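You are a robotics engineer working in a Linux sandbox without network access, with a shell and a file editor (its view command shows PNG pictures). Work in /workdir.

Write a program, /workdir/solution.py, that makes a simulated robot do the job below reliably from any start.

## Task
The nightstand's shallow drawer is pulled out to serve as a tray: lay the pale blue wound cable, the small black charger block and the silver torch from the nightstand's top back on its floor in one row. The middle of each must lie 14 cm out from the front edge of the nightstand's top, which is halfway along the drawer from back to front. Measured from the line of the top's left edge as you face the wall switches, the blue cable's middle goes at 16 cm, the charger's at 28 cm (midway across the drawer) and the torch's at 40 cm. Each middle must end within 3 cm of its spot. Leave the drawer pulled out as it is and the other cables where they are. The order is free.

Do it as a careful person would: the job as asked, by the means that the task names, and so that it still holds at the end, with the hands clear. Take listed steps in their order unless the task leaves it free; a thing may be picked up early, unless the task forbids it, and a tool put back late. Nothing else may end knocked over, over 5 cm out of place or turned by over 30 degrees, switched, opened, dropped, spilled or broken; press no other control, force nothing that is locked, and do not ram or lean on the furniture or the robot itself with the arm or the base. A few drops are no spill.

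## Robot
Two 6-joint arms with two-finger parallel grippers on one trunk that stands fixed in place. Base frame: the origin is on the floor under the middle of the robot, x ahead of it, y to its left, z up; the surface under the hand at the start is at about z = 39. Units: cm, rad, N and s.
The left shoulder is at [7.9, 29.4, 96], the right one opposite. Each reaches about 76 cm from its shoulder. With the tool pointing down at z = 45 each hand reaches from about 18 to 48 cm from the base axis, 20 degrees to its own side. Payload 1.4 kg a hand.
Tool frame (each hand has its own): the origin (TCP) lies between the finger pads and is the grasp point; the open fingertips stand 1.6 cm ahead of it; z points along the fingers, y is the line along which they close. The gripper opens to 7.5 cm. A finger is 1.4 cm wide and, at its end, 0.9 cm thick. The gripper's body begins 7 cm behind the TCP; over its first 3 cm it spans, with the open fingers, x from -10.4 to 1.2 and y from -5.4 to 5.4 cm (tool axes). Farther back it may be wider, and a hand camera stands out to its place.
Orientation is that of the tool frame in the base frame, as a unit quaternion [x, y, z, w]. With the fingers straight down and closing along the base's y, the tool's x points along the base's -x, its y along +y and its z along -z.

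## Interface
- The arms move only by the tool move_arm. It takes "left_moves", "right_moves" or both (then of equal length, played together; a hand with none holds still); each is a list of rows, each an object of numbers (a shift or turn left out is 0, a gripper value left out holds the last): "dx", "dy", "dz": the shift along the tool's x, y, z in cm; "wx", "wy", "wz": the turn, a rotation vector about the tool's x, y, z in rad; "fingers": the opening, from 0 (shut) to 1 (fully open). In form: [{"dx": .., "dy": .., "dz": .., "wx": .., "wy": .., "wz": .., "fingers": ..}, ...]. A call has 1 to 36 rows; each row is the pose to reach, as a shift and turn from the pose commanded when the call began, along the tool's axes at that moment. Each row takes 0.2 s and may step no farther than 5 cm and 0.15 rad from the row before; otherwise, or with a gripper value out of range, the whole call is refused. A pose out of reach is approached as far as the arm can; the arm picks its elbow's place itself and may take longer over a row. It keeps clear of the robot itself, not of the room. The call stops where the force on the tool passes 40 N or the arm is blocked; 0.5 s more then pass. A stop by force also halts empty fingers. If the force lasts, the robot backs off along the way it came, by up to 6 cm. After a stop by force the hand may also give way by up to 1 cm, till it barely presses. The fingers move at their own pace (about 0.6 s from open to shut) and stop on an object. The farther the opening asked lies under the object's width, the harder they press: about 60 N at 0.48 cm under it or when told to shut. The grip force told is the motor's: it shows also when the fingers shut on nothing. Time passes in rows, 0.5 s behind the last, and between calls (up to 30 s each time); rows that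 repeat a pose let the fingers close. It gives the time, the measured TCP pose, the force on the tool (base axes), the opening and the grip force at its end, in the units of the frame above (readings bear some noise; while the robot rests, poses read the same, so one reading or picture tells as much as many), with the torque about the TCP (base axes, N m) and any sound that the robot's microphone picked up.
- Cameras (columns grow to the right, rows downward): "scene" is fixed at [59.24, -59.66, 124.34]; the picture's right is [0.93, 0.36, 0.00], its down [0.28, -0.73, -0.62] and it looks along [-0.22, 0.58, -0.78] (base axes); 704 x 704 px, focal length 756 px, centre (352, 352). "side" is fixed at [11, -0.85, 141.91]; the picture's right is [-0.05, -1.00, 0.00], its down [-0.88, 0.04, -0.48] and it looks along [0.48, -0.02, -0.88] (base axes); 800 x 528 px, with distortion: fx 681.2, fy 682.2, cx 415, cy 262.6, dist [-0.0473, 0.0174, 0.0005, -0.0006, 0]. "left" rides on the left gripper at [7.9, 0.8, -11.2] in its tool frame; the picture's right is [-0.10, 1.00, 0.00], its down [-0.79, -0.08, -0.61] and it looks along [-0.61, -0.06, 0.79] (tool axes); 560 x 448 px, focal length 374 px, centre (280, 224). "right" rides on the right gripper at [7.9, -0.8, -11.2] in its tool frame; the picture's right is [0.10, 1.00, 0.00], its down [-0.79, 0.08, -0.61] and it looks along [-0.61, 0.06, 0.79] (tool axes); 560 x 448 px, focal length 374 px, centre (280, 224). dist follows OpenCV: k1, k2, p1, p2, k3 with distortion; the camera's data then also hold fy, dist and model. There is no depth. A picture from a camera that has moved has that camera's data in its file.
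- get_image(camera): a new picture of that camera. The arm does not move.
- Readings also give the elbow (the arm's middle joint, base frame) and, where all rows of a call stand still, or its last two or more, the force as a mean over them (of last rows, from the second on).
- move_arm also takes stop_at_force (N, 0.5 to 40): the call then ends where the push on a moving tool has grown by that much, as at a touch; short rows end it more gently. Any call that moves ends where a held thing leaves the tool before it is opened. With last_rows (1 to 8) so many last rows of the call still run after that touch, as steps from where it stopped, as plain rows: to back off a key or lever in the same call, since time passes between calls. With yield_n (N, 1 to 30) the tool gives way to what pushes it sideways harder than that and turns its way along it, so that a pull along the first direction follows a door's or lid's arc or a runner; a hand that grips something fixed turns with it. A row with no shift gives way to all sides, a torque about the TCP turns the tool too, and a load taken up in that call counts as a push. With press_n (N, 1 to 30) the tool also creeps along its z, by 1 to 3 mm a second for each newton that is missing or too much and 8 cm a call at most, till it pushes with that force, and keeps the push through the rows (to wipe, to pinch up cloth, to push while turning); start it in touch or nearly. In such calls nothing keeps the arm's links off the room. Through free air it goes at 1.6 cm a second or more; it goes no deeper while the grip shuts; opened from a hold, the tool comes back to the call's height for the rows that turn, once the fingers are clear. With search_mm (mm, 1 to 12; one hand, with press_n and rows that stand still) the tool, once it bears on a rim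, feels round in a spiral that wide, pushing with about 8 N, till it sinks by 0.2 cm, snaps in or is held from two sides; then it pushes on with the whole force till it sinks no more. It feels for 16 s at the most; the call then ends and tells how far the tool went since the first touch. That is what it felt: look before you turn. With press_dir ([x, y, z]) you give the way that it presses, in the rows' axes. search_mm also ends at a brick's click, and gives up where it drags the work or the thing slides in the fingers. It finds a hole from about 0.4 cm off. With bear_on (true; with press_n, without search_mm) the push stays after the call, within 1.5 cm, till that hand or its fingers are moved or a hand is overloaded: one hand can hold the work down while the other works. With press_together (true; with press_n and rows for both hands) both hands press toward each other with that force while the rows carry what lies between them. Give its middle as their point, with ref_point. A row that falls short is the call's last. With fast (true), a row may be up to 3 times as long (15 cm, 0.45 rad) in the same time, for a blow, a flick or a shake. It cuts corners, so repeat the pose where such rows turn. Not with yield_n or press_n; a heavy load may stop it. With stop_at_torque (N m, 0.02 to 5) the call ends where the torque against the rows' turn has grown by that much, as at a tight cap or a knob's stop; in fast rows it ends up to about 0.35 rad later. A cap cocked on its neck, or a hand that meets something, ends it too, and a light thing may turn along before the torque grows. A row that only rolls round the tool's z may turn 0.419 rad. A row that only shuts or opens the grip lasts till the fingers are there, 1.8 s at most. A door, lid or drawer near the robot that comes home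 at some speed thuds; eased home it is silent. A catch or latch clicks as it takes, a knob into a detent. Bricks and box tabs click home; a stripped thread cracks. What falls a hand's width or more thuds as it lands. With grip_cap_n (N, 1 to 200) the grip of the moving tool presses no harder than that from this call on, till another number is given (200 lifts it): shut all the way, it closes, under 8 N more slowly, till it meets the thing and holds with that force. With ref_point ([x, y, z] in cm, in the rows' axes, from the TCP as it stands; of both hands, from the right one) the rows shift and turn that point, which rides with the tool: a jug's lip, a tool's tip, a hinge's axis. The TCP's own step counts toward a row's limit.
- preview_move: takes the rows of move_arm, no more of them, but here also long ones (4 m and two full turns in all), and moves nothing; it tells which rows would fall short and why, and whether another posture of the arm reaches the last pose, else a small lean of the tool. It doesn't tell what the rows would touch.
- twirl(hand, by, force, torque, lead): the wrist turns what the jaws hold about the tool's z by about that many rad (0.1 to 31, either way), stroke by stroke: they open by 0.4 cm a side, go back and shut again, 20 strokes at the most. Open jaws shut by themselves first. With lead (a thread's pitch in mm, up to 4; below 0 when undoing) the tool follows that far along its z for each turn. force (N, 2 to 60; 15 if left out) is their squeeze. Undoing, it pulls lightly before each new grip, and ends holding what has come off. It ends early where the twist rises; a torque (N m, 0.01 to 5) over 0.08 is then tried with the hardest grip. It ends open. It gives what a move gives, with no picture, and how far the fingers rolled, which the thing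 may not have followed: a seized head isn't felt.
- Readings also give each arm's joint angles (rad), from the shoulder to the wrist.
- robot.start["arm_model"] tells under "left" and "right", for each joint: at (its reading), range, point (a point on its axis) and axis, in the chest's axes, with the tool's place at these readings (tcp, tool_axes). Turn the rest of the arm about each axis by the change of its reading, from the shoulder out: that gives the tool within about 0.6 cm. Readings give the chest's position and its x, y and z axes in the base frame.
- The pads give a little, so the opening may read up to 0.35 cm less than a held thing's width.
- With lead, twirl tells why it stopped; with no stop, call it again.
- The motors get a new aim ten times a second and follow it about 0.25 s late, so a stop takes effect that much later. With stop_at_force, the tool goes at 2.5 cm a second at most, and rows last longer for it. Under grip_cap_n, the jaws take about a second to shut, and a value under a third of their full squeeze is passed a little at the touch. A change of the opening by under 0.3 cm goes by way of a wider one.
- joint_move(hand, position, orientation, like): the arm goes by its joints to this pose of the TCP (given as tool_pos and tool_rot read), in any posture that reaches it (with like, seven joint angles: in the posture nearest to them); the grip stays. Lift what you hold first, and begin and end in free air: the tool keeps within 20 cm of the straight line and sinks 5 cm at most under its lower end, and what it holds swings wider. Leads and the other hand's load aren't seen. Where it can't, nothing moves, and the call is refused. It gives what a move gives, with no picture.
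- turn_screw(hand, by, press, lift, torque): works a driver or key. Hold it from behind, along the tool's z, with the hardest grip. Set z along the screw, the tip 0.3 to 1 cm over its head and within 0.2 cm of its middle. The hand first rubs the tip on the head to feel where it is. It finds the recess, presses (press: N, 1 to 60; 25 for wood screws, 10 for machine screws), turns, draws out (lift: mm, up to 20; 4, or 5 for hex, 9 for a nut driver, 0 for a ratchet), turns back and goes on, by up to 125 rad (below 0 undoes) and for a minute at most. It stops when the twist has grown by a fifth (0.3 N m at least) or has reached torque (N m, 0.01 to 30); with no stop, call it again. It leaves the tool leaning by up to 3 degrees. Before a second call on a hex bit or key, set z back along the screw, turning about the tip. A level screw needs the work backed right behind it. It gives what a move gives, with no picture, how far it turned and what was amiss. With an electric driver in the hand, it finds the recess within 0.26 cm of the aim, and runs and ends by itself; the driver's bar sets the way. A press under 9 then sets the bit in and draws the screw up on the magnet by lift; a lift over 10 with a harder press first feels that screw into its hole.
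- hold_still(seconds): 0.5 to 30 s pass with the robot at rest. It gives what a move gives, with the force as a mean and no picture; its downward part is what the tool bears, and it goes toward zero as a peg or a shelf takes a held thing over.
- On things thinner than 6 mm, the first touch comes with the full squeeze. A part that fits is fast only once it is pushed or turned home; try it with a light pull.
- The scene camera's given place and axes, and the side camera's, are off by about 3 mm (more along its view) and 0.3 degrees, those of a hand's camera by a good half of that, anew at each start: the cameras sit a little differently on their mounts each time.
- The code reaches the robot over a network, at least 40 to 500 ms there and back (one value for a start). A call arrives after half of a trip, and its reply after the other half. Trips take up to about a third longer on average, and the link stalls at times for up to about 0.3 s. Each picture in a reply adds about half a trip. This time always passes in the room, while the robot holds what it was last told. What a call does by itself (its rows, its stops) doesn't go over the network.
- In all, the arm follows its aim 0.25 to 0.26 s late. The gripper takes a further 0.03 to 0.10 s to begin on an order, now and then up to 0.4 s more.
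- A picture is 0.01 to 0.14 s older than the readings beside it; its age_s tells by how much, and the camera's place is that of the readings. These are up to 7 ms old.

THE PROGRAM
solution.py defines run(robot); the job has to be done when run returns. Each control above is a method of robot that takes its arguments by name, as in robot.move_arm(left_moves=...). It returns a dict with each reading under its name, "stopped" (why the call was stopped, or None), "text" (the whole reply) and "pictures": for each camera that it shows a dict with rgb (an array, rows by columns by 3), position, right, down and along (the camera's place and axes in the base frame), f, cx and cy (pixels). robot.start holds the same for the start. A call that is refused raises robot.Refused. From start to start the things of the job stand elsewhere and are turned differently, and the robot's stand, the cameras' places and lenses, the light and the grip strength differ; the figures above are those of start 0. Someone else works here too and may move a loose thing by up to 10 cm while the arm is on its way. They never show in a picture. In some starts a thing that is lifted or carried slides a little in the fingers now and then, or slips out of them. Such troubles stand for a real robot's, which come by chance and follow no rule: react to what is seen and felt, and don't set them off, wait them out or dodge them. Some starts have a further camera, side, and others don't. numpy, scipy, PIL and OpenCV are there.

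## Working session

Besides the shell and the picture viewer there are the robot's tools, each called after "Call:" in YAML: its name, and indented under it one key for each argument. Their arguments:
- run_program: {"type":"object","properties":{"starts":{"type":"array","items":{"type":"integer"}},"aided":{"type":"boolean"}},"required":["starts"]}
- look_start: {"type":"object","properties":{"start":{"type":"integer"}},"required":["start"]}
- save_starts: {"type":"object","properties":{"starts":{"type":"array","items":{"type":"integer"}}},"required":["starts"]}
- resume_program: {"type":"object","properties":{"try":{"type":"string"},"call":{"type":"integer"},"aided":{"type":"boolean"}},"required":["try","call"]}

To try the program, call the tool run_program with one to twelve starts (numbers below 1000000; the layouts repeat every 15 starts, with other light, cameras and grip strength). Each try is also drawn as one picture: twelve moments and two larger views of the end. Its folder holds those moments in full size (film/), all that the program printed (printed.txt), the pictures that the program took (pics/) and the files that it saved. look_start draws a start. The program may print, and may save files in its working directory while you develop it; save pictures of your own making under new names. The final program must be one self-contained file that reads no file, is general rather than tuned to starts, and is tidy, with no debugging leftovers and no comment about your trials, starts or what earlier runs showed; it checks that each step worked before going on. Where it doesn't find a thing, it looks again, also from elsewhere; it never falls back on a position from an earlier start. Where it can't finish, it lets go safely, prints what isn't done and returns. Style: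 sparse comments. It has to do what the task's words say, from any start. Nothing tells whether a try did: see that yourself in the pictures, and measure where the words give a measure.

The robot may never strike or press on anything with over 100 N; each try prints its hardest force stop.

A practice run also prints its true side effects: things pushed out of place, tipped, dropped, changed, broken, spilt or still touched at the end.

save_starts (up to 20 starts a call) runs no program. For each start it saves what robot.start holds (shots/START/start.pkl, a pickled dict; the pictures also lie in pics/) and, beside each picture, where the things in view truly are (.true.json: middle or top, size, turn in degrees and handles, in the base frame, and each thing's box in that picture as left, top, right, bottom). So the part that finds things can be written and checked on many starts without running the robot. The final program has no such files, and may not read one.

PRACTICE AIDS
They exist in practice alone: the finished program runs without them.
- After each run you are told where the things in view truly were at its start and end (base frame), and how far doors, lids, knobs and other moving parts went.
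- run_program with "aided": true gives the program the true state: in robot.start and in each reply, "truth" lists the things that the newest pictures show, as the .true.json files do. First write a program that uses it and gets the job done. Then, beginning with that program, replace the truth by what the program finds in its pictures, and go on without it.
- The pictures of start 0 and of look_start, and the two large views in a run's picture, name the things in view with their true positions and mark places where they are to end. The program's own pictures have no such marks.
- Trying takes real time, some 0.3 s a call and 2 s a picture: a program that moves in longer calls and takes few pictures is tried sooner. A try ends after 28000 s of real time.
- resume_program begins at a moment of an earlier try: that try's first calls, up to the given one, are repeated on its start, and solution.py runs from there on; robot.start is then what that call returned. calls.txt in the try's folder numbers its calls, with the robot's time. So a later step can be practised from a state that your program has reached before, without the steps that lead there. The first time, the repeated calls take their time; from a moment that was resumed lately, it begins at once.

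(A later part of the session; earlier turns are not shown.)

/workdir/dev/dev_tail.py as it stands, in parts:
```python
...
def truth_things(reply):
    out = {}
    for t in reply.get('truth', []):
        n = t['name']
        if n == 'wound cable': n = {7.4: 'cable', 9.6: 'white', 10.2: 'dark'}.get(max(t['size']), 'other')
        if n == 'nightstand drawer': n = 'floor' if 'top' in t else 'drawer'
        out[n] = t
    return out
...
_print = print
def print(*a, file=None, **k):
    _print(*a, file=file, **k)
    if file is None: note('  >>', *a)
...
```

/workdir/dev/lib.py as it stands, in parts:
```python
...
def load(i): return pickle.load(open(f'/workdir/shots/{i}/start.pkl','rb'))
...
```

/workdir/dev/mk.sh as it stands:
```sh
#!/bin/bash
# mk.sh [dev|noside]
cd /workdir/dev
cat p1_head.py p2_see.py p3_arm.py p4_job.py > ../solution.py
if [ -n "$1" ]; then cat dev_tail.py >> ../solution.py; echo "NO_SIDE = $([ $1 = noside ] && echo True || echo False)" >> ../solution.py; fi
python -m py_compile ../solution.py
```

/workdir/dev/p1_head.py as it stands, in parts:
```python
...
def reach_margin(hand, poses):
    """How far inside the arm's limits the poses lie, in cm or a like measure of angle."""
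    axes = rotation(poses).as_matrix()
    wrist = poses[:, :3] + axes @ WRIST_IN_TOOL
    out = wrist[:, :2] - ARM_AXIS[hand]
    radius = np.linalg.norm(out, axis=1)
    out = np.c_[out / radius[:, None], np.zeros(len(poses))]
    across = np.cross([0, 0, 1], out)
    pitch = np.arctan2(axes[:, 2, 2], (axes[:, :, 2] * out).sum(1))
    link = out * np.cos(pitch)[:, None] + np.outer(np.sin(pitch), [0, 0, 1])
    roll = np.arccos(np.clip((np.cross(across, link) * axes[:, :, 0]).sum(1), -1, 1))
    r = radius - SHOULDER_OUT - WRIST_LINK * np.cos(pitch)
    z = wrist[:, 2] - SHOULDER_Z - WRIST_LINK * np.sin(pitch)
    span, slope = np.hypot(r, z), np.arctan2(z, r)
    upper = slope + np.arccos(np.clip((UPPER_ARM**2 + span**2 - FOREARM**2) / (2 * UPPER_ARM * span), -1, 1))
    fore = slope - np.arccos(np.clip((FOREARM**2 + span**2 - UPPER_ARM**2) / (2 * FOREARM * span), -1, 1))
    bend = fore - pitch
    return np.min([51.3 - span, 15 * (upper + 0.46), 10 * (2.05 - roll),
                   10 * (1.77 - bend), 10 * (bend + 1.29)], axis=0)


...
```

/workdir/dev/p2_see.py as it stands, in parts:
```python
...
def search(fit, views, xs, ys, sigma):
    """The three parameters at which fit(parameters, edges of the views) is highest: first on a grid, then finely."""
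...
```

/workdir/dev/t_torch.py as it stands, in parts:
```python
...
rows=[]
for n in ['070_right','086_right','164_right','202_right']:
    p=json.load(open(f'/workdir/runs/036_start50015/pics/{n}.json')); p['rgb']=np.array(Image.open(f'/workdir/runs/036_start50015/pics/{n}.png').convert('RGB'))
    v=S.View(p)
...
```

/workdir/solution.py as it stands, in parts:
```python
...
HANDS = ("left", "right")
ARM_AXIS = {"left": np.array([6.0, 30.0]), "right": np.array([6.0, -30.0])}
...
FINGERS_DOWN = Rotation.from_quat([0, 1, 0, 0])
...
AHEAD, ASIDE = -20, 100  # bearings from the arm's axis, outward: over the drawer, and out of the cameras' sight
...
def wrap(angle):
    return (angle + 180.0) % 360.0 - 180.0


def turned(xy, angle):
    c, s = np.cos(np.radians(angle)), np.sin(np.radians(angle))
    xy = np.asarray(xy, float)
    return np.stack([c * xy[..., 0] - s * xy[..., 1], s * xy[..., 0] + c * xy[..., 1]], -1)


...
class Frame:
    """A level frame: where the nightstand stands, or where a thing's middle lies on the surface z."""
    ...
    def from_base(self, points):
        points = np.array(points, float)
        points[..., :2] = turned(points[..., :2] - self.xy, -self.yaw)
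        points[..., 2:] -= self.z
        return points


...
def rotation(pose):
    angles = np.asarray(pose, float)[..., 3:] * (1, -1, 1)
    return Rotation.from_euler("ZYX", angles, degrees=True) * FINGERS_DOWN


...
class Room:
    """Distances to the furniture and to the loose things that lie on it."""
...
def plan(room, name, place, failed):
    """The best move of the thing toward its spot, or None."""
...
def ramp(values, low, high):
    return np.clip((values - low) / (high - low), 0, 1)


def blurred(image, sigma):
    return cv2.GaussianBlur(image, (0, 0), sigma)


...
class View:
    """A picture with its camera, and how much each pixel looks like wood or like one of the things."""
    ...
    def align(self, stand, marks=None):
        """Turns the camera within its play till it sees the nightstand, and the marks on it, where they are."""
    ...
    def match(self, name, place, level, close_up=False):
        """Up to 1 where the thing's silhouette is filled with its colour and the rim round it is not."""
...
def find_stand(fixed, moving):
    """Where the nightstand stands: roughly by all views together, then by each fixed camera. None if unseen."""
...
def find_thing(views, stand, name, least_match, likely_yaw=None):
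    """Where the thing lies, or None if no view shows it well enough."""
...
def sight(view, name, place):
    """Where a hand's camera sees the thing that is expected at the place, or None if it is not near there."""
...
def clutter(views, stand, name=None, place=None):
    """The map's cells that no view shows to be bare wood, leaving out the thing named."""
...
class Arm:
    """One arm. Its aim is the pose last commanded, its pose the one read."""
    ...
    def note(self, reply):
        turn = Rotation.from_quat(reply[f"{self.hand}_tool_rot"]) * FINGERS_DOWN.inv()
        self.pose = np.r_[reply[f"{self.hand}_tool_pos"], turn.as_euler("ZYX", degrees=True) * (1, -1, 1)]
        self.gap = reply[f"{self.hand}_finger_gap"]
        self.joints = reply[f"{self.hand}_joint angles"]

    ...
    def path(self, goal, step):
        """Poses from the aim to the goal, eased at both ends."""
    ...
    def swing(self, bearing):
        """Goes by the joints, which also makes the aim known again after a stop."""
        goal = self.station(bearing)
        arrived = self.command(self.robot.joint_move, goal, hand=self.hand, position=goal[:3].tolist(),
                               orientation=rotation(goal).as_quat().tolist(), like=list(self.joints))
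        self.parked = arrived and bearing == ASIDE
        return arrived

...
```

View /tmp/a.png

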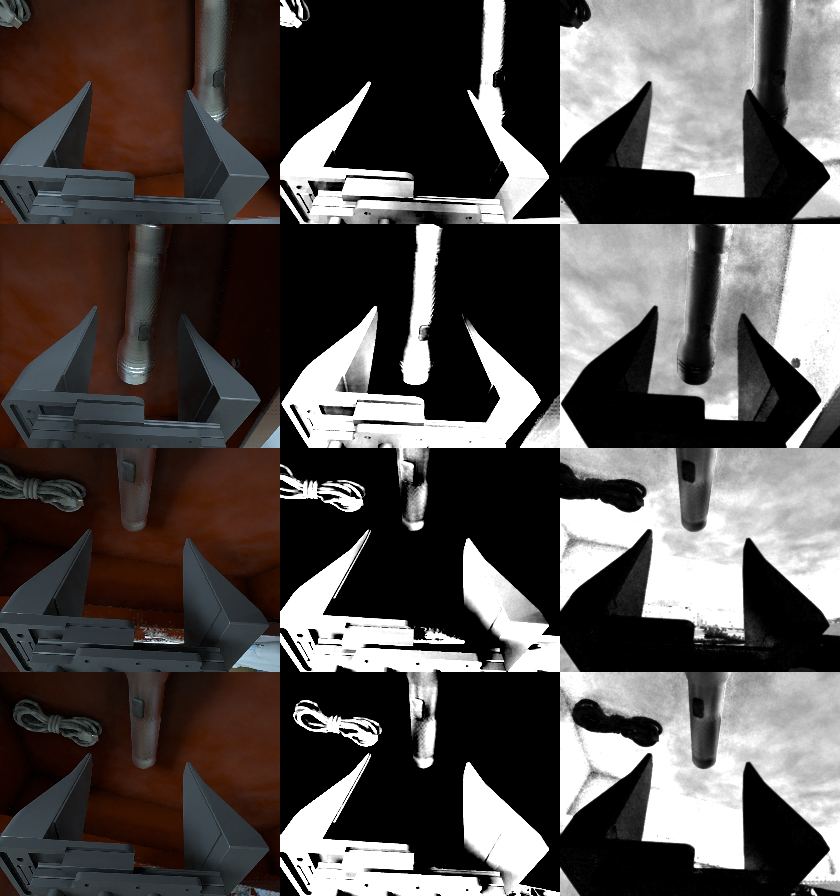

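```bash
cd /workdir/dev; cat > t_sight.py <<'EOF'
import sys, glob, pickle, json, numpy as np, cv2
sys.path.insert(0,'/workdir')
import solution as S
from types import SimpleNamespace as NS
def variants(v, rgb):
    r,g,b=cv2.split(np.log(S.blurred(rgb.astype(np.float32),0.7)+6))
    rg=r-g; plain=rg<=max(0.25,np.percentile(rg,10)); rg=rg-np.median(rg[plain])
    tint=b-r-np.median((b-r)[plain]); bl=S.ramp(tint,.09,.2); light=g-np.median(r[v.wood>=v.wood.max()])
    W=np.median(rg[v.wood>=v.wood.max()])
    out={'old':v.looks['torch']}
    for lo,hi,l0,l1 in ((.35,.65,-.25,.15),(.45,.75,-.25,.15),(.35,.65,-.5,-.1),(.45,.75,-.5,-.1)):
        out[f'{lo}-{hi} {l0}']=S.ramp(rg/W,hi,lo)*(1-bl)*S.ramp(light,l0,l1)
    return out,W
res={}; info=[]
items=[]
for f in sorted(glob.glob('/workdir/runs/0*/log.pkl')):
    if int(f.split('/')[3][:3])<15: continue
    for k,e in enumerate(pickle.load(open(f,'rb'))):
        if e.get('name')=='torch' and e.get('seen'): items.append((f.split('/')[3],k,e))
print(len(items))
for run,k,e in items:
    v=S.View(e['pic'],NS(pose=e['poses'][e['cam']],gap=e['gaps'][e['cam']]))
    vs,W=variants(v,e['pic']['rgb']); place=S.Frame(*e['expect'])
    for n,l in vs.items():
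        v.looks['torch']=l
        s=S.sight(v,'torch',place)
        res.setdefault(n,[]).append([np.nan]*5 if s is None else [v.match('torch',s,place.z,True),*S.turned(s.xy-e['seen'][0],-place.yaw),S.wrap(s.yaw-e['seen'][1]),s.z-place.z])
    info.append((run,k,W,place.z))
pickle.dump((res,info),open('/tmp/ts.pkl','wb'))
z=np.array([i[3] for i in info]); W=np.array([i[2] for i in info])
np.set_printoptions(precision=2,suppress=True)
for lev in (52,39):
    print(lev,(z==lev).sum(),'W',np.percentile(W[z==lev],[0,10,50,100]))
    for n,r in res.items():
        r=np.array(r)[z==lev]; print(' ',n,'nan',np.isnan(r[:,0]).sum(),'match',np.nanpercentile(r[:,0],[0,10,50]),'d mean',np.nanmean(r[:,1:],0),'sd',np.nanstd(r[:,1:],0),'max',np.nanmax(abs(r[:,1:]),0))
EOF
time python t_sight.py
```

```text
183
52 82 W [0.7  0.76 0.81 0.87]
  old nan 0 match [0.49 0.76 0.86] d mean [-0.13  0.    0.02 -0.19] sd [0.49 0.02 0.15 0.59] max [3.5  0.11 0.81 1.28]
  0.35-0.65 -0.25 nan 0 match [0.47 0.74 0.87] d mean [-0.18 -0.    0.11 -0.14] sd [0.85 0.07 0.48 0.6 ] max [4.79 0.39 2.1  1.19]
  0.45-0.75 -0.25 nan 0 match [0.48 0.74 0.87] d mean [-0.15 -0.    0.08 -0.14] sd [0.81 0.07 0.45 0.59] max [4.79 0.39 1.91 1.14]
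  0.35-0.65 -0.5 nan 1 match [0.52 0.76 0.87] d mean [-0.36 -0.04  0.07 -0.03] sd [0.99 0.09 0.59 0.59] max [4.87 0.41 1.89 1.11]
  0.45-0.75 -0.5 nan 1 match [0.52 0.76 0.87] d mean [-0.46 -0.04  0.18 -0.03] sd [0.94 0.09 0.67 0.59] max [4.7  0.43 2.15 1.13]
39 101 W [0.68 0.72 0.76 0.91]
  old nan 0 match [0.5  0.61 0.64] d mean [ 0.34  0.03 -0.09 -0.46] sd [0.99 0.1  0.48 0.34] max [3.63 0.42 2.57 1.33]
  0.35-0.65 -0.25 nan 0 match [0.5  0.64 0.68] d mean [ 0.3   0.03 -0.08 -0.41] sd [0.99 0.14 1.01 0.36] max [3.69 0.44 2.83 1.22]
  0.45-0.75 -0.25 nan 0 match [0.49 0.64 0.69] d mean [ 0.3   0.03  0.07 -0.39] sd [1.05 0.15 1.02 0.37] max [3.69 0.45 3.32 1.12]
  0.35-0.65 -0.5 nan 0 match [0.5  0.7  0.74] d mean [ 0.32  0.03 -0.1  -0.4 ] sd [0.95 0.14 1.08 0.37] max [3.35 0.39 2.8  1.18]
  0.45-0.75 -0.5 nan 0 match [0.48 0.72 0.76] d mean [ 0.23  0.02 -0.04 -0.32] sd [0.95 0.14 1.05 0.39] max [3.21 0.43 3.1  1.3 ]
real	1m19.273s
user	1m1.816s
sys	0m17.441s
```

```bash
cd /workdir/dev; cat > replay.py <<'EOF'
import sys, json, glob, numpy as np, cv2
sys.path.insert(0,'/workdir')
import solution as S
from PIL import Image
from types import SimpleNamespace as NS
from scipy.spatial.transform import Rotation as R
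def pic(run,n):
    p=json.load(open(f'/workdir/runs/{run}/pics/{n}.json')); p['rgb']=np.array(Image.open(f'/workdir/runs/{run}/pics/{n}.png').convert('RGB')); return p
def handpose(p,hand):
    s=1 if hand=='left' else -1
    A=np.array([[-.1*s,1,0],[-.79,-.08*s,-.61],[-.61,-.06*s,.79]]); B=np.array([p[k] for k in('right','down','along')])
    rot=R.align_vectors(B,A)[0]; pos=np.array(p['position'])-rot.apply([7.9,.8*s,-11.2])
    return np.r_[pos,(rot*S.FINGERS_DOWN.inv()).as_euler('ZYX',degrees=True)*(1,-1,1)]
def view(run,n,gap=7.5):
    p=pic(run,n); cam=n.split('_')[1]
    return S.View(p, NS(pose=handpose(p,cam),gap=gap) if cam in S.HANDS else None)
def survey(run,names,stand=None):
    vs=[view(run,n) for n in names]; stand=stand or S.find_stand(vs,[]); [v.align(stand) for v in vs]
    return stand,vs,{n:S.find_thing(vs,stand,n,.6) for n in S.FROM_LEFT}
EOF
python - <<'EOF'
from replay import *
np.set_printoptions(precision=2,suppress=True)
run='036_start50015'
stand,vs,pl=survey(run,['159_scene','160_side']); print(stand,pl['torch'])
src=open('t_sight.py').read(); exec(src[src.index('def variants'):src.index('res={}')])
for n in ['164_right','175_right','202_right']:
    v=view(run,n); vs,W=variants(v,pic(run,n)['rgb']); print(n,handpose(pic(run,n),'right'))
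    for k,l in vs.items():
        v.looks['torch']=l; s=S.sight(v,'torch',pl['torch'])
        print('  ',k,s and (round(v.match('torch',s,39,True),2),pl['torch'].from_base(s.xy),round(s.yaw-pl['torch'].yaw),round(s.z-39,1)))
for n in ['083_right','086_right']: print(n,handpose(pic(run,n),'right'))
stand,vs,pl=survey(run,['076_scene','077_side'],stand); print(pl['torch'])
m=S.plan(S.Room(stand,S.clutter(vs,stand,'torch',pl['torch'])),'torch',pl['torch'],[]); print(m)
EOF
sed -n 60,90p ../runs/036_start50015/calls.txt | tr '\n' ';'
```

```text
Frame(xy=array([46.65,  4.9 ]), yaw=np.float64(0.13416466889499307), z=0.0) Frame(xy=array([34.58, -3.97]), yaw=np.float64(-164.56121858505924), z=39.0)
164_right [36.48 -3.21 47.48 15.01 23.97  0.7 ]
   old None
   0.35-0.65 -0.25 (np.float32(0.66), array([0.41, 0.57]), 2, np.float64(-1.0))
   0.45-0.75 -0.25 (np.float32(0.69), array([0.37, 0.59]), 2, np.float64(-1.0))
   0.35-0.65 -0.5 (np.float32(0.8), array([-0.03,  0.65]), 2, np.float64(-1.3))
   0.45-0.75 -0.5 (np.float32(0.85), array([0.04, 0.47]), 1, np.float64(-1.3))
175_right [36.74 -3.15 47.36 15.51 27.86  0.23]
   old None
   0.35-0.65 -0.25 (np.float32(0.62), array([0.22, 0.46]), 0, np.float64(-1.1))
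   0.45-0.75 -0.25 (np.float32(0.65), array([0.61, 0.6 ]), 2, np.float64(-0.9))
   0.35-0.65 -0.5 (np.float32(0.8), array([0.07, 0.73]), 3, np.float64(-1.3))
   0.45-0.75 -0.5 (np.float32(0.86), array([-0.05,  0.65]), 3, np.float64(-1.3))
202_right [35.81 -3.6  48.   14.77 15.91 -6.41]
   old (np.float32(0.51), array([0.63, 0.89]), 4, np.float64(-0.7))
   0.35-0.65 -0.25 (np.float32(0.76), array([0.26, 0.79]), 3, np.float64(-1.0))
   0.45-0.75 -0.25 (np.float32(0.79), array([0.33, 0.84]), 4, np.float64(-0.9))
   0.35-0.65 -0.5 (np.float32(0.8), array([0.39, 0.85]), 4, np.float64(-0.9))
   0.45-0.75 -0.5 (np.float32(0.84), array([0.41, 0.82]), 4, np.float64(-0.8))
083_right [25.38  0.26 47.47 76.75  4.08 -0.2 ]
086_right [26.01  0.48 45.01 76.94  4.74 -0.17]
Frame(xy=array([25.98,  2.74]), yaw=np.float64(76.97728486224082), z=39.0)
Move(name='torch', grasp=Grasp(hand='right', pose=array([25.55,  0.89, 40.89, 76.98,  4.  ,  0.  ]), gap=6.6, held=Frame(xy=array([25.98,  2.74]), yaw=np.float64(76.97728486224082), z=39.0), cost=np.float64(1.086038005969895)), release=array([30.99, -7.99, 40.89, 26.98,  4.  ,  0.  ]), cost=np.float64(5.241631936673297))
60 96.5 s move_arm;61 98.7 s joint_move;62 98.8 s get_image;63 98.9 s get_image;64 106.5 s joint_move;65 110.1 s move_arm;66 112.4 s move_arm;67 112.5 s get_image;68 113.6 s move_arm;69 115.0 s move_arm;70 115.0 s get_image;71 116.2 s move_arm;72 117.1 s move_arm;73 118.1 s move_arm;74 119.0 s move_arm;75 120.0 s move_arm;76 121.0 s move_arm;77 122.0 s move_arm;78 124.5 s move_arm;79 128.1 s move_arm;80 130.2 s joint_move;81 130.4 s get_image;82 130.5 s get_image;83 132.7 s joint_move;84 134.5 s move_arm;85 134.5 s get_image;86 136.8 s move_arm;87 136.8 s get_image;88 138.8 s move_arm;89 141.0 s joint_move;90 143.1 s joint_move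;
```

```bash
cd /workdir/dev; cat > exp6_tail.py <<'EOF'

def run(robot):
    arm = Arm(robot, 'right')
    arm.aim = np.array([26.0, 0.5, 40.89 + 2.6, 76.98, 4, 0])
    _print(arm.pose, np.array(arm.joints).round(2).tolist())
    for k in range(8):
        r = robot.move_arm(right_moves=[dict(dz=0.2), dict(dz=0.4)]); arm.note(r)
        _print(arm.pose, round(arm.joints[1], 3), r['right_ft_force'], r['right_wrist_torque'])
    robot.get_image(camera='right'); r = robot.get_image(camera='scene'); robot.get_image(camera='side')
    _print(truth_things(r).get('torch'))
EOF
./mk.sh dev; cat exp6_tail.py >> ../solution.py
```

```text
(no output)
```

Call:
resume_program:
  try: "036_start50015"
  call: 72
  aided: true

```text
start 50015: the program ran to its end; ended at 125 s after 11 calls; force stops 0; side effects: none; picture: runs/037_start50015/film.png
truly, at the start (base frame, cm): charger middle [51.7, 12.0, 53.1], turned -90.0 degrees; nightstand drawer top [33.0, 5.0, 39.0], turned -90.0 degrees; torch middle [65.4, -19.4, 54.2], turned 0.0 degrees; wound cable middle [53.7, 20.5, 52.9], turned -78.0 degrees; small plug middle [56.8, 5.4, 52.3], turned 123.0 degrees; wound cable middle [55.4, -2.1, 53.4], turned -139.0 degrees; nightstand drawer middle [35.0, 5.0, 41.9], slid to 30.0 (shut 0.0, open 30.0); wide plug middle [68.3, -8.2, 52.4], turned -171.0 degrees; wound cable middle [41.8, -12.9, 40.1], turned -90.0 degrees
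truly, at the end (base frame, cm): charger middle [51.7, 12.0, 53.1], turned -90.0 degrees; nightstand drawer top [33.0, 5.0, 39.0], turned -90.0 degrees; torch middle [26.4, 2.7, 41.2], turned 75.0 degrees; wound cable middle [53.7, 20.5, 52.9], turned -78.0 degrees; nightstand drawer middle [35.0, 5.0, 41.9], slid to 30.0 (shut 0.0, open 30.0); wound cable middle [41.8, -12.9, 40.1], turned -90.0 degrees; wound cable middle [55.4, -2.1, 53.4], turned -139.0 degrees; small plug middle [56.8, 5.4, 52.3], turned 123.0 degrees; wide plug middle [68.3, -8.2, 52.4], turned -171.0 degrees
truly, parts that move: nightstand drawer slides from 0 (shut) to 300 (open) mm: 300 at the start, 300 to 300 on the way, 300 at the end; hash key slides from 0 (shut) to 2 (open) mm: -0 at the start, -0 to -0 on the way, -0 at the end; zero key slides from 0 (shut) to 2 (open) mm: -0 at the start, -0 to -0 on the way, -0 at the end; star key slides from 0 (shut) to 2 (open) mm: -0 at the start, -0 to -0 on the way, -0 at the end; nine key slides from 0 (shut) to 2 (open) mm: -0 at the start, -0 to -0 on the way, -0 at the end; eight key slides from 0 (shut) to 2 (open) mm: -0 at the start, -0 to -0 on the way, -0 at the end; seven key slides from 0 (shut) to 2 (open) mm: -0 at the start, -0 to -0 on the way, -0 at the end; six key slides from 0 (shut) to 2 (open) mm: -0 at the start, -0 to -0 on the way, -0 at the end
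[26.3  0.6 43.8 77.3  4.3 -0.3] [1.01, 1.77, 0.0, 1.15, 0.15, 1.55, -0.33]
[26.3  0.6 43.5 77.3  4.3 -0.3] 1.785 [-1.4, -2.5, 3.8] [0.02, -0.04, 0.01]
[26.4  0.7 43.1 77.3  4.3 -0.3] 1.808 [-0.6, -1.8, 4.4] [0.02, -0.05, 0.0]
[26.4  0.7 43.1 77.3  4.3 -0.3] 1.808 [-1.3, -2.1, 3.8] [0.02, -0.06, 0.01]
[26.4  0.7 43.1 77.3  4.3 -0.3] 1.808 [-1.2, -2.2, 4.0] [0.06, -0.08, -0.05]
[26.4  0.7 43.1 77.3  4.3 -0.3] 1.808 [-1.7, -2.0, 3.2] [0.02, -0.03, -0.01]
[26.4  0.7 43.1 77.3  4.3 -0.3] 1.808 [-1.0, -2.4, 3.5] [0.03, -0.03, -0.04]
[26.4  0.7 43.1 77.3  4.3 -0.3] 1.808 [-1.6, -2.5, 4.2] [0.02, -0.05, -0.05]
[26.4  0.7 43.1 77.3  4.3 -0.3] 1.808 [-2.3, -2.8, 3.5] [0.03, -0.04, -0.04]
{'name': 'torch', 'centre': [26.4, 2.7, 41.2], 'size': [16.7, 4.4, 4.4], 'yaw': 75.0, 'tilt': 0, 'foot_top_z': [39.0, 43.4], 'handles': [[25.9, 0.5, 40.8]]}
```

```bash
cd /workdir/dev; cat > exp6_tail.py <<'EOF'

def run(robot):
    arm = Arm(robot, 'right')
    for k in range(4):
        r = robot.move_arm(right_moves=[dict(dz=0.2), dict(dz=0.4)]); arm.note(r)
        _print(arm.pose, r['stopped'], r['text'][:r['text'].find('left_tool_pos')][:400], r['right_elbow'])
    _print(r['text'][-500:])
    _print(robot.preview_move(right_moves=[dict(dz=1), dict(dz=3)])['text'][:700])
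    r = robot.move_arm(right_moves=[dict(dz=-0.2), dict(dz=-0.5), dict(dz=-1.0)]); arm.note(r); _print(arm.pose)
EOF
./mk.sh dev; cat exp6_tail.py >> ../solution.py
```

```text
(no output)
```

Call:
resume_program:
  try: "036_start50015"
  call: 72

```text
start 50015: the program ran to its end; ended at 122 s after 6 calls; force stops 0; side effects: none; picture: runs/038_start50015/film.png
truly, at the start (base frame, cm): charger middle [51.7, 12.0, 53.1], turned -90.0 degrees; nightstand drawer top [33.0, 5.0, 39.0], turned -90.0 degrees; torch middle [65.4, -19.4, 54.2], turned 0.0 degrees; wound cable middle [53.7, 20.5, 52.9], turned -78.0 degrees; small plug middle [56.8, 5.4, 52.3], turned 123.0 degrees; wound cable middle [55.4, -2.1, 53.4], turned -139.0 degrees; nightstand drawer middle [35.0, 5.0, 41.9], slid to 30.0 (shut 0.0, open 30.0); wide plug middle [68.3, -8.2, 52.4], turned -171.0 degrees; wound cable middle [41.8, -12.9, 40.1], turned -90.0 degrees
truly, at the end (base frame, cm): charger middle [51.7, 12.0, 53.1], turned -90.0 degrees; nightstand drawer top [33.0, 5.0, 39.0], turned -90.0 degrees; torch middle [26.4, 2.7, 41.2], turned 75.0 degrees; wound cable middle [53.7, 20.5, 52.9], turned -78.0 degrees; nightstand drawer middle [35.0, 5.0, 41.9], slid to 30.0 (shut 0.0, open 30.0); wound cable middle [41.8, -12.9, 40.1], turned -90.0 degrees; wound cable middle [55.4, -2.1, 53.4], turned -139.0 degrees; small plug middle [56.8, 5.4, 52.3], turned 123.0 degrees; wide plug middle [68.3, -8.2, 52.4], turned -171.0 degrees
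truly, parts that move: nightstand drawer slides from 0 (shut) to 300 (open) mm: 300 at the start, 300 to 300 on the way, 300 at the end
[26.3  0.7 43.5 77.3  4.3 -0.3] None time: 117.9
 [20.46, -6.56, 90.24]
[26.3  0.6 43.1 77.3  4.3 -0.3] None time: 118.9
 [21.01, -6.29, 89.51]
[26.4  0.6 43.1 77.3  4.3 -0.3] None time: 119.8
 [21.01, -6.29, 89.51]
[26.4  0.6 43.1 77.3  4.3 -0.3] None time: 120.8
 [21.01, -6.29, 89.51]
1, 4.1]
right_wrist_torque: [0.05, -0.08, -0.06]
right_finger_gap: 6.59
right_finger_force: 0.0
right_joint angles: [1.014, 1.806, 0.0, 1.103, 0.159, 1.552, -0.333]
right_elbow: [21.01, -6.29, 89.51]
right hand out of reach, approached as far as the arm can: row 2 (row 2: the arm would meet the robot's body; short by 0.4 cm and 0.0 rad)
right joints allow a turn about the tool's z of: [2.443, 0.0]
chest position: [0.0, -0.01, 95.99]
chest axes: [[1.0, 0.0, 0.0], [0.0, 1.0, 0.0], [0.0, 0.0, 1.0]]
right hand would fall short: row 1, 2 (row 1: the arm would meet the robot's body; short by 1.0 cm and 0.0 rad; no clear posture reaches the last pose from here; it does with the tool turned by [0.227, 0.14, 0.017] rad about the base axes)
[25.6 -0.7 43.1 77.2  2.5  0.4]
```

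```bash
cd /workdir/dev; cat > exp7_tail.py <<'EOF'

import re
def run(robot):
    out = {}
    for hand in HANDS:
        s = 1 if hand == 'right' else -1
        arm = Arm(robot, hand); other = Arm(robot, 'left' if s > 0 else 'right')
        other.swing(ASIDE); arm.swing(AHEAD)
        for bearing in (44, 48, 52, 56, 60, 64, 68):
            row = []
            for radius, heading in ((30, 0), (36, 0), (42, 0), (36, -60)):
                def pose(z): return np.r_[ARM_AXIS[hand] + turned([radius, 0.0], s * bearing), z, s * (bearing + heading), 0.0, 0.0]
                zs = np.arange(70, 35.5, -1.0)
                poses = np.array([pose(z) for z in zs])
                back = rotation(arm.aim).inv()
                steps = np.c_[back.apply(poses[:, :3] - arm.aim[:3]), (back * rotation(poses)).as_rotvec()]
                rows = [dict(zip(("dx", "dy", "dz", "wx", "wy", "wz"), st.tolist())) for st in steps]
                try: t = robot.preview_move(**{f'{hand}_moves': rows})['text']
                except robot.Refused as e: t = 'REFUSED ' + str(e)
                out[hand, bearing, radius, heading] = (poses, t)
    pickle.dump(out, open('log.pkl', 'wb'))
EOF
./mk.sh dev; cat exp7_tail.py >> ../solution.py
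```

```text
(no output)
```

Call:
run_program:
  starts: [5]
  aided: true

```text
start 5: the program ran to its end; ended at 11 s after 60 calls; force stops 0; side effects: none; picture: runs/039_start5/film.png
truly, at the start (base frame, cm): charger middle [51.7, 12.0, 53.1], turned -90.0 degrees; nightstand drawer top [33.0, 5.0, 39.0], turned -90.0 degrees; torch middle [65.4, -19.4, 54.2], turned 0.0 degrees; wound cable middle [53.7, 20.5, 52.9], turned -78.0 degrees; small plug middle [56.8, 5.4, 52.3], turned 123.0 degrees; wound cable middle [55.4, -2.1, 53.4], turned -139.0 degrees; nightstand drawer middle [35.0, 5.0, 41.9], slid to 30.0 (shut 0.0, open 30.0); wound cable middle [41.8, -12.9, 40.1], turned -90.0 degrees; wide plug middle [68.3, -8.2, 52.4], turned -171.0 degrees
truly, at the end (base frame, cm): charger middle [51.7, 12.0, 53.1], turned -90.0 degrees; nightstand drawer top [33.0, 5.0, 39.0], turned -90.0 degrees; torch middle [65.4, -19.4, 54.2], turned 0.0 degrees; wound cable middle [53.7, 20.5, 52.9], turned -78.0 degrees; wound cable middle [55.4, -2.1, 53.4], turned -139.0 degrees; handset middle [31.4, -52.7, 60.6], turned -90.0 degrees
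truly, parts that move: nightstand drawer slides from 0 (shut) to 300 (open) mm: 300 at the start, 300 to 300 on the way, 300 at the end; hash key slides from 0 (shut) to 2 (open) mm: -0 at the start, -0 to -0 on the way, -0 at the end; zero key slides from 0 (shut) to 2 (open) mm: -0 at the start, -0 to -0 on the way, -0 at the end; star key slides from 0 (shut) to 2 (open) mm: -0 at the start, -0 to -0 on the way, -0 at the end; nine key slides from 0 (shut) to 2 (open) mm: -0 at the start, -0 to -0 on the way, -0 at the end; eight key slides from 0 (shut) to 2 (open) mm: -0 at the start, -0 to -0 on the way, -0 at the end; seven key slides from 0 (shut) to 2 (open) mm: -0 at the start, -0 to -0 on the way, -0 at the end; six key slides from 0 (shut) to 2 (open) mm: -0 at the start, -0 to -0 on the way, -0 at the end
```

```bash
cd /workdir/dev; cat > t_body.py <<'EOF'
import pickle,re,sys,numpy as np
sys.path.insert(0,'/workdir/dev')
src=open('p1_head.py').read().replace("    return np.min([51.3 - span","    if DBG: return np.degrees(np.arctan2(out[:,1],out[:,0])), upper, fore, span\n    return np.min([51.3 - span")
exec(src)
out=pickle.load(open('../runs/039_start5/log.pkl','rb'))
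for k,(poses,t) in out.items():
    DBG=True; b,u,f,sp=reach_margin(k[0],poses); DBG=False; m=reach_margin(k[0],poses)
    r=re.search(r'short: row (\d+).*?\(row \d+: ([^;]*)',t)
    if k[0]=='left' and k[2]!=36: continue
    if r: i=int(r.group(1))-1; print(k,'z',poses[i,2],'bearing %.0f upper %.2f fore %.2f margin %.1f'%(b[i],u[i],f[i],m[i]),r.group(2)[:40])
    else: print(k,'ok to upper %.2f'%u[-1], 'bearing %.0f'%b[-1], t[:20])
EOF
python t_body.py
```

```text
('left', 44, 36, 0) z 38.0 bearing -44 upper -0.61 fore -0.85 margin -2.2 joint 2 at its end (1 is at the shoulder
('left', 44, 36, -60) z 37.0 bearing -38 upper -0.56 fore -0.98 margin -1.5 joint 2 at its end (1 is at the shoulder
('left', 48, 36, 0) z 38.0 bearing -48 upper -0.61 fore -0.85 margin -2.2 joint 2 at its end (1 is at the shoulder
('left', 48, 36, -60) z 37.0 bearing -42 upper -0.56 fore -0.98 margin -1.5 joint 2 at its end (1 is at the shoulder
('left', 52, 36, 0) z 39.0 bearing -52 upper -0.52 fore -0.91 margin -0.8 the arm would meet the robot's body
('left', 52, 36, -60) z 37.0 bearing -46 upper -0.56 fore -0.98 margin -1.5 joint 2 at its end (1 is at the shoulder
('left', 56, 36, 0) z 42.0 bearing -56 upper -0.33 fore -1.01 margin 1.9 the arm would meet the robot's body
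('left', 56, 36, -60) z 70.0 bearing -50 upper 0.71 fore -0.86 margin 10.6 the arm would meet the robot's body
('left', 60, 36, 0) z 44.0 bearing -60 upper -0.24 fore -1.04 margin 3.3 the arm would meet the robot's body
('left', 60, 36, -60) z 70.0 bearing -54 upper 0.71 fore -0.86 margin 10.6 the arm would meet the robot's body
('left', 64, 36, 0) z 45.0 bearing -64 upper -0.19 fore -1.05 margin 4.0 the arm would meet the robot's body
('left', 64, 36, -60) z 70.0 bearing -58 upper 0.71 fore -0.86 margin 10.6 the arm would meet the robot's body
('left', 68, 36, 0) z 70.0 bearing -68 upper 0.66 fore -0.80 margin 10.0 the arm would meet the robot's body
('left', 68, 36, -60) z 70.0 bearing -62 upper 0.71 fore -0.86 margin 10.6 the arm would meet the robot's body
('right', 44, 30, 0) ok to upper -0.49 bearing 44 every row is in reac
('right', 44, 36, 0) z 38.0 bearing 44 upper -0.61 fore -0.85 margin -2.2 joint 2 at its end (1 is at the shoulder
('right', 44, 42, 0) z 45.0 bearing 44 upper -0.55 fore -0.55 margin -1.3 joint 2 at its end (1 is at the shoulder
('right', 44, 36, -60) z 37.0 bearing 38 upper -0.56 fore -0.98 margin -1.5 joint 2 at its end (1 is at the shoulder
('right', 48, 30, 0) ok to upper -0.49 bearing 48 every row is in reac
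('right', 48, 36, 0) z 38.0 bearing 48 upper -0.61 fore -0.85 margin -2.2 joint 2 at its end (1 is at the shoulder
('right', 48, 42, 0) z 45.0 bearing 48 upper -0.55 fore -0.55 margin -1.3 joint 2 at its end (1 is at the shoulder
('right', 48, 36, -60) z 37.0 bearing 42 upper -0.56 fore -0.98 margin -1.5 joint 2 at its end (1 is at the shoulder
('right', 52, 30, 0) z 36.0 bearing 52 upper -0.49 fore -1.20 margin -0.5 the arm would meet the robot's body
('right', 52, 36, 0) z 39.0 bearing 52 upper -0.52 fore -0.91 margin -0.8 the arm would meet the robot's body
('right', 52, 42, 0) z 45.0 bearing 52 upper -0.55 fore -0.55 margin -1.3 the arm is stretched
('right', 52, 36, -60) z 37.0 bearing 46 upper -0.56 fore -0.98 margin -1.5 joint 2 at its end (1 is at the shoulder
('right', 56, 30, 0) z 39.0 bearing 56 upper -0.34 fore -1.27 margin 1.7 the arm would meet the robot's body
('right', 56, 36, 0) z 42.0 bearing 56 upper -0.33 fore -1.01 margin 1.9 the arm would meet the robot's body
('right', 56, 42, 0) z 47.0 bearing 56 upper -0.35 fore -0.68 margin 0.4 the arm would meet the robot's body
('right', 56, 36, -60) z 70.0 bearing 50 upper 0.71 fore -0.86 margin 10.6 the arm would meet the robot's body
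('right', 60, 30, 0) z 70.0 bearing 60 upper 0.80 fore -0.98 margin 11.8 the arm would meet the robot's body
('right', 60, 36, 0) z 44.0 bearing 60 upper -0.24 fore -1.04 margin 3.3 the arm would meet the robot's body
('right', 60, 42, 0) z 48.0 bearing 60 upper -0.29 fore -0.71 margin 0.8 the arm would meet the robot's body
('right', 60, 36, -60) z 70.0 bearing 54 upper 0.71 fore -0.86 margin 10.6 the arm would meet the robot's body
('right', 64, 30, 0) z 70.0 bearing 64 upper 0.80 fore -0.98 margin 11.8 the arm would meet the robot's body
('right', 64, 36, 0) z 45.0 bearing 64 upper -0.19 fore -1.05 margin 4.0 the arm would meet the robot's body
('right', 64, 42, 0) z 48.0 bearing 64 upper -0.29 fore -0.71 margin 0.8 the arm would meet the robot's body
('right', 64, 36, -60) z 70.0 bearing 58 upper 0.71 fore -0.86 margin 10.6 the arm would meet the robot's body
('right', 68, 30, 0) z 70.0 bearing 68 upper 0.80 fore -0.98 margin 11.8 the arm would meet the robot's body
('right', 68, 36, 0) z 70.0 bearing 68 upper 0.66 fore -0.80 margin 10.0 the arm would meet the robot's body
('right', 68, 42, 0) z 48.0 bearing 68 upper -0.29 fore -0.71 margin 0.8 the arm would meet the robot's body
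('right', 68, 36, -60) z 70.0 bearing 62 upper 0.71 fore -0.86 margin 10.6 the arm would meet the robot's body
```

```bash
cd /workdir/dev; python - <<'EOF'
import pickle,re
out=pickle.load(open('../runs/039_start5/log.pkl','rb'))
for k,(poses,t) in out.items():
    if k[0]=='right' and 'short: row 1,' in t or k[0]=='right' and 'short: row 1 ' in t or k[0]=='right' and 'short: row 1-' in t: print(k,poses[0,:2].round(1),t[:260])
EOF
python -c "
import json;print(json.load(open('/workdir/start0/pics/000_scene.json')))"
```

```text
('right', 56, 36, -60) [26.1 -0.2] right hand would fall short: row 1, 2, 3, 4, 5, 6, 7, 8, 9, 10, 11, 12, 13, 14, 15, 16, 17, 18, 19, 20, 21, 22, 23, 24, 25, 26, 27, 28, 29, 30, 31, 32, 33, 34, 35 (row 1: the arm would meet the robot's body; short by 1.5 cm and 0.017 rad; no clear posture reac
('right', 60, 30, 0) [21. -4.] right hand would fall short: row 1, 2, 3, 4, 5, 6, 7, 8, 9, 10, 11, 12, 13, 14, 15, 16, 17, 18, 19, 20, 21, 22, 23, 24, 25, 26, 27, 28, 29, 30, 31, 32, 33, 34, 35 (row 1: the arm would meet the robot's body; short by 1.7 cm and 0.052 rad; no clear posture reac
('right', 60, 36, -60) [24.   1.2] right hand would fall short: row 1, 2, 3, 4, 5, 6, 7, 8, 9, 10, 11, 12, 13, 14, 15, 16, 17, 18, 19, 20, 21, 22, 23, 24, 25, 26, 27, 28, 29, 30, 31, 32, 33, 34, 35 (row 1: the arm would meet the robot's body; short by 6.3 cm and 0.07 rad; no clear posture reach
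('right', 64, 30, 0) [19.2 -3. ] right hand would fall short: row 1, 2, 3, 4, 5, 6, 7, 8, 9, 10, 11, 12, 13, 14, 15, 16, 17, 18, 19, 20, 21, 22, 23, 24, 25, 26, 27, 28, 29, 30, 31, 32, 33, 34, 35 (row 1: the arm would meet the robot's body; short by 4.9 cm and 0.14 rad; no clear posture reach
('right', 64, 36, -60) [21.8  2.4] right hand would fall short: row 1, 2, 3, 4, 5, 6, 7, 8, 9, 10, 11, 12, 13, 14, 15, 16, 17, 18, 19, 20, 21, 22, 23, 24, 25, 26, 27, 28, 29, 30, 31, 32, 33, 34, 35 (row 1: the arm would meet the robot's body; short by 8.7 cm and 0.07 rad; no clear posture reach
('right', 68, 30, 0) [17.2 -2.2] right hand would fall short: row 1, 2, 3, 4, 5, 6, 7, 8, 9, 10, 11, 12, 13, 14, 15, 16, 17, 18, 19, 20, 21, 22, 23, 24, 25, 26, 27, 28, 29, 30, 31, 32, 33, 34, 35 (row 1: the arm would meet the robot's body; short by 7.9 cm and 0.227 rad; no clear posture reac
('right', 68, 36, 0) [19.5  3.4] right hand would fall short: row 1, 2, 3, 4, 5, 6, 7, 8, 9, 10, 11, 12, 13, 14, 15, 16, 17, 18, 19, 20, 21, 22, 23, 24, 25, 26, 27, 28, 29, 30, 31, 32, 33, 34, 35 (row 1: the arm would meet the robot's body; short by 2.6 cm and 0.07 rad; no clear posture reach
('right', 68, 36, -60) [19.5  3.4] right hand would fall short: row 1, 2, 3, 4, 5, 6, 7, 8, 9, 10, 11, 12, 13, 14, 15, 16, 17, 18, 19, 20, 21, 22, 23, 24, 25, 26, 27, 28, 29, 30, 31, 32, 33, 34, 35 (row 1: the arm would meet the robot's body; short by 11.0 cm and 0.07 rad; no clear posture reac
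{'position': [59.24, -59.66, 124.34], 'right': [0.9337, 0.358, 0.0], 'down': [0.2799, -0.7301, -0.6234], 'along': [-0.2232, 0.5821, -0.7819], 'f': 755.9, 'cx': 352.0, 'cy': 352.0, 'age_s': 0.079}
```

```bash
cd /workdir/dev; cat > exp7_tail.py <<'EOF'

def run(robot):
    out = {}
    for hand in HANDS:
        s = 1 if hand == 'right' else -1
        arm = Arm(robot, hand); other = Arm(robot, 'left' if s > 0 else 'right')
        other.swing(ASIDE); arm.swing(AHEAD)
        for y, z, heading, tilt in itertools.product((-26, -18, -10, -2) if s > 0 else (-10,), (42, 60), (-40, 0, 40, 80), (0, 20, 40)):
            poses = np.array([[x, s * y, z, s * heading, tilt, 0] for x in np.arange(35, 17.4, -0.5)])
            back = rotation(arm.aim).inv()
            steps = np.c_[back.apply(poses[:, :3] - arm.aim[:3]), (back * rotation(poses)).as_rotvec()]
            rows = [dict(zip(("dx", "dy", "dz", "wx", "wy", "wz"), st.tolist())) for st in steps]
            try: t = robot.preview_move(**{f'{hand}_moves': rows})['text']
            except robot.Refused as e: t = 'REFUSED ' + str(e)
            out[hand, y, z, heading, tilt] = (poses, t)
    pickle.dump(out, open('log.pkl', 'wb'))
EOF
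./mk.sh dev; cat exp7_tail.py >> ../solution.py
```

```text
(no output)
```

Call:
run_program:
  starts: [5]
  aided: true

```text
start 5: the program ran to its end; ended at 15 s after 124 calls; force stops 0; side effects: none; picture: runs/040_start5/film.png
truly, at the start (base frame, cm): charger middle [51.7, 12.0, 53.1], turned -90.0 degrees; nightstand drawer top [33.0, 5.0, 39.0], turned -90.0 degrees; torch middle [65.4, -19.4, 54.2], turned 0.0 degrees; wound cable middle [53.7, 20.5, 52.9], turned -78.0 degrees; small plug middle [56.8, 5.4, 52.3], turned 123.0 degrees; wound cable middle [55.4, -2.1, 53.4], turned -139.0 degrees; nightstand drawer middle [35.0, 5.0, 41.9], slid to 30.0 (shut 0.0, open 30.0); wound cable middle [41.8, -12.9, 40.1], turned -90.0 degrees; wide plug middle [68.3, -8.2, 52.4], turned -171.0 degrees
truly, at the end (base frame, cm): charger middle [51.7, 12.0, 53.1], turned -90.0 degrees; nightstand drawer top [33.0, 5.0, 39.0], turned -90.0 degrees; torch middle [65.4, -19.4, 54.2], turned 0.0 degrees; wound cable middle [53.7, 20.5, 52.9], turned -78.0 degrees; wound cable middle [55.4, -2.1, 53.4], turned -139.0 degrees; handset middle [31.4, -52.7, 60.6], turned -90.0 degrees
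truly, parts that move: nightstand drawer slides from 0 (shut) to 300 (open) mm: 300 at the start, 300 to 300 on the way, 300 at the end; hash key slides from 0 (shut) to 2 (open) mm: -0 at the start, -0 to -0 on the way, -0 at the end; zero key slides from 0 (shut) to 2 (open) mm: -0 at the start, -0 to -0 on the way, -0 at the end; star key slides from 0 (shut) to 2 (open) mm: -0 at the start, -0 to -0 on the way, -0 at the end; nine key slides from 0 (shut) to 2 (open) mm: -0 at the start, -0 to -0 on the way, -0 at the end; eight key slides from 0 (shut) to 2 (open) mm: -0 at the start, -0 to -0 on the way, -0 at the end; seven key slides from 0 (shut) to 2 (open) mm: -0 at the start, -0 to -0 on the way, -0 at the end; six key slides from 0 (shut) to 2 (open) mm: -0 at the start, -0 to -0 on the way, -0 at the end
```

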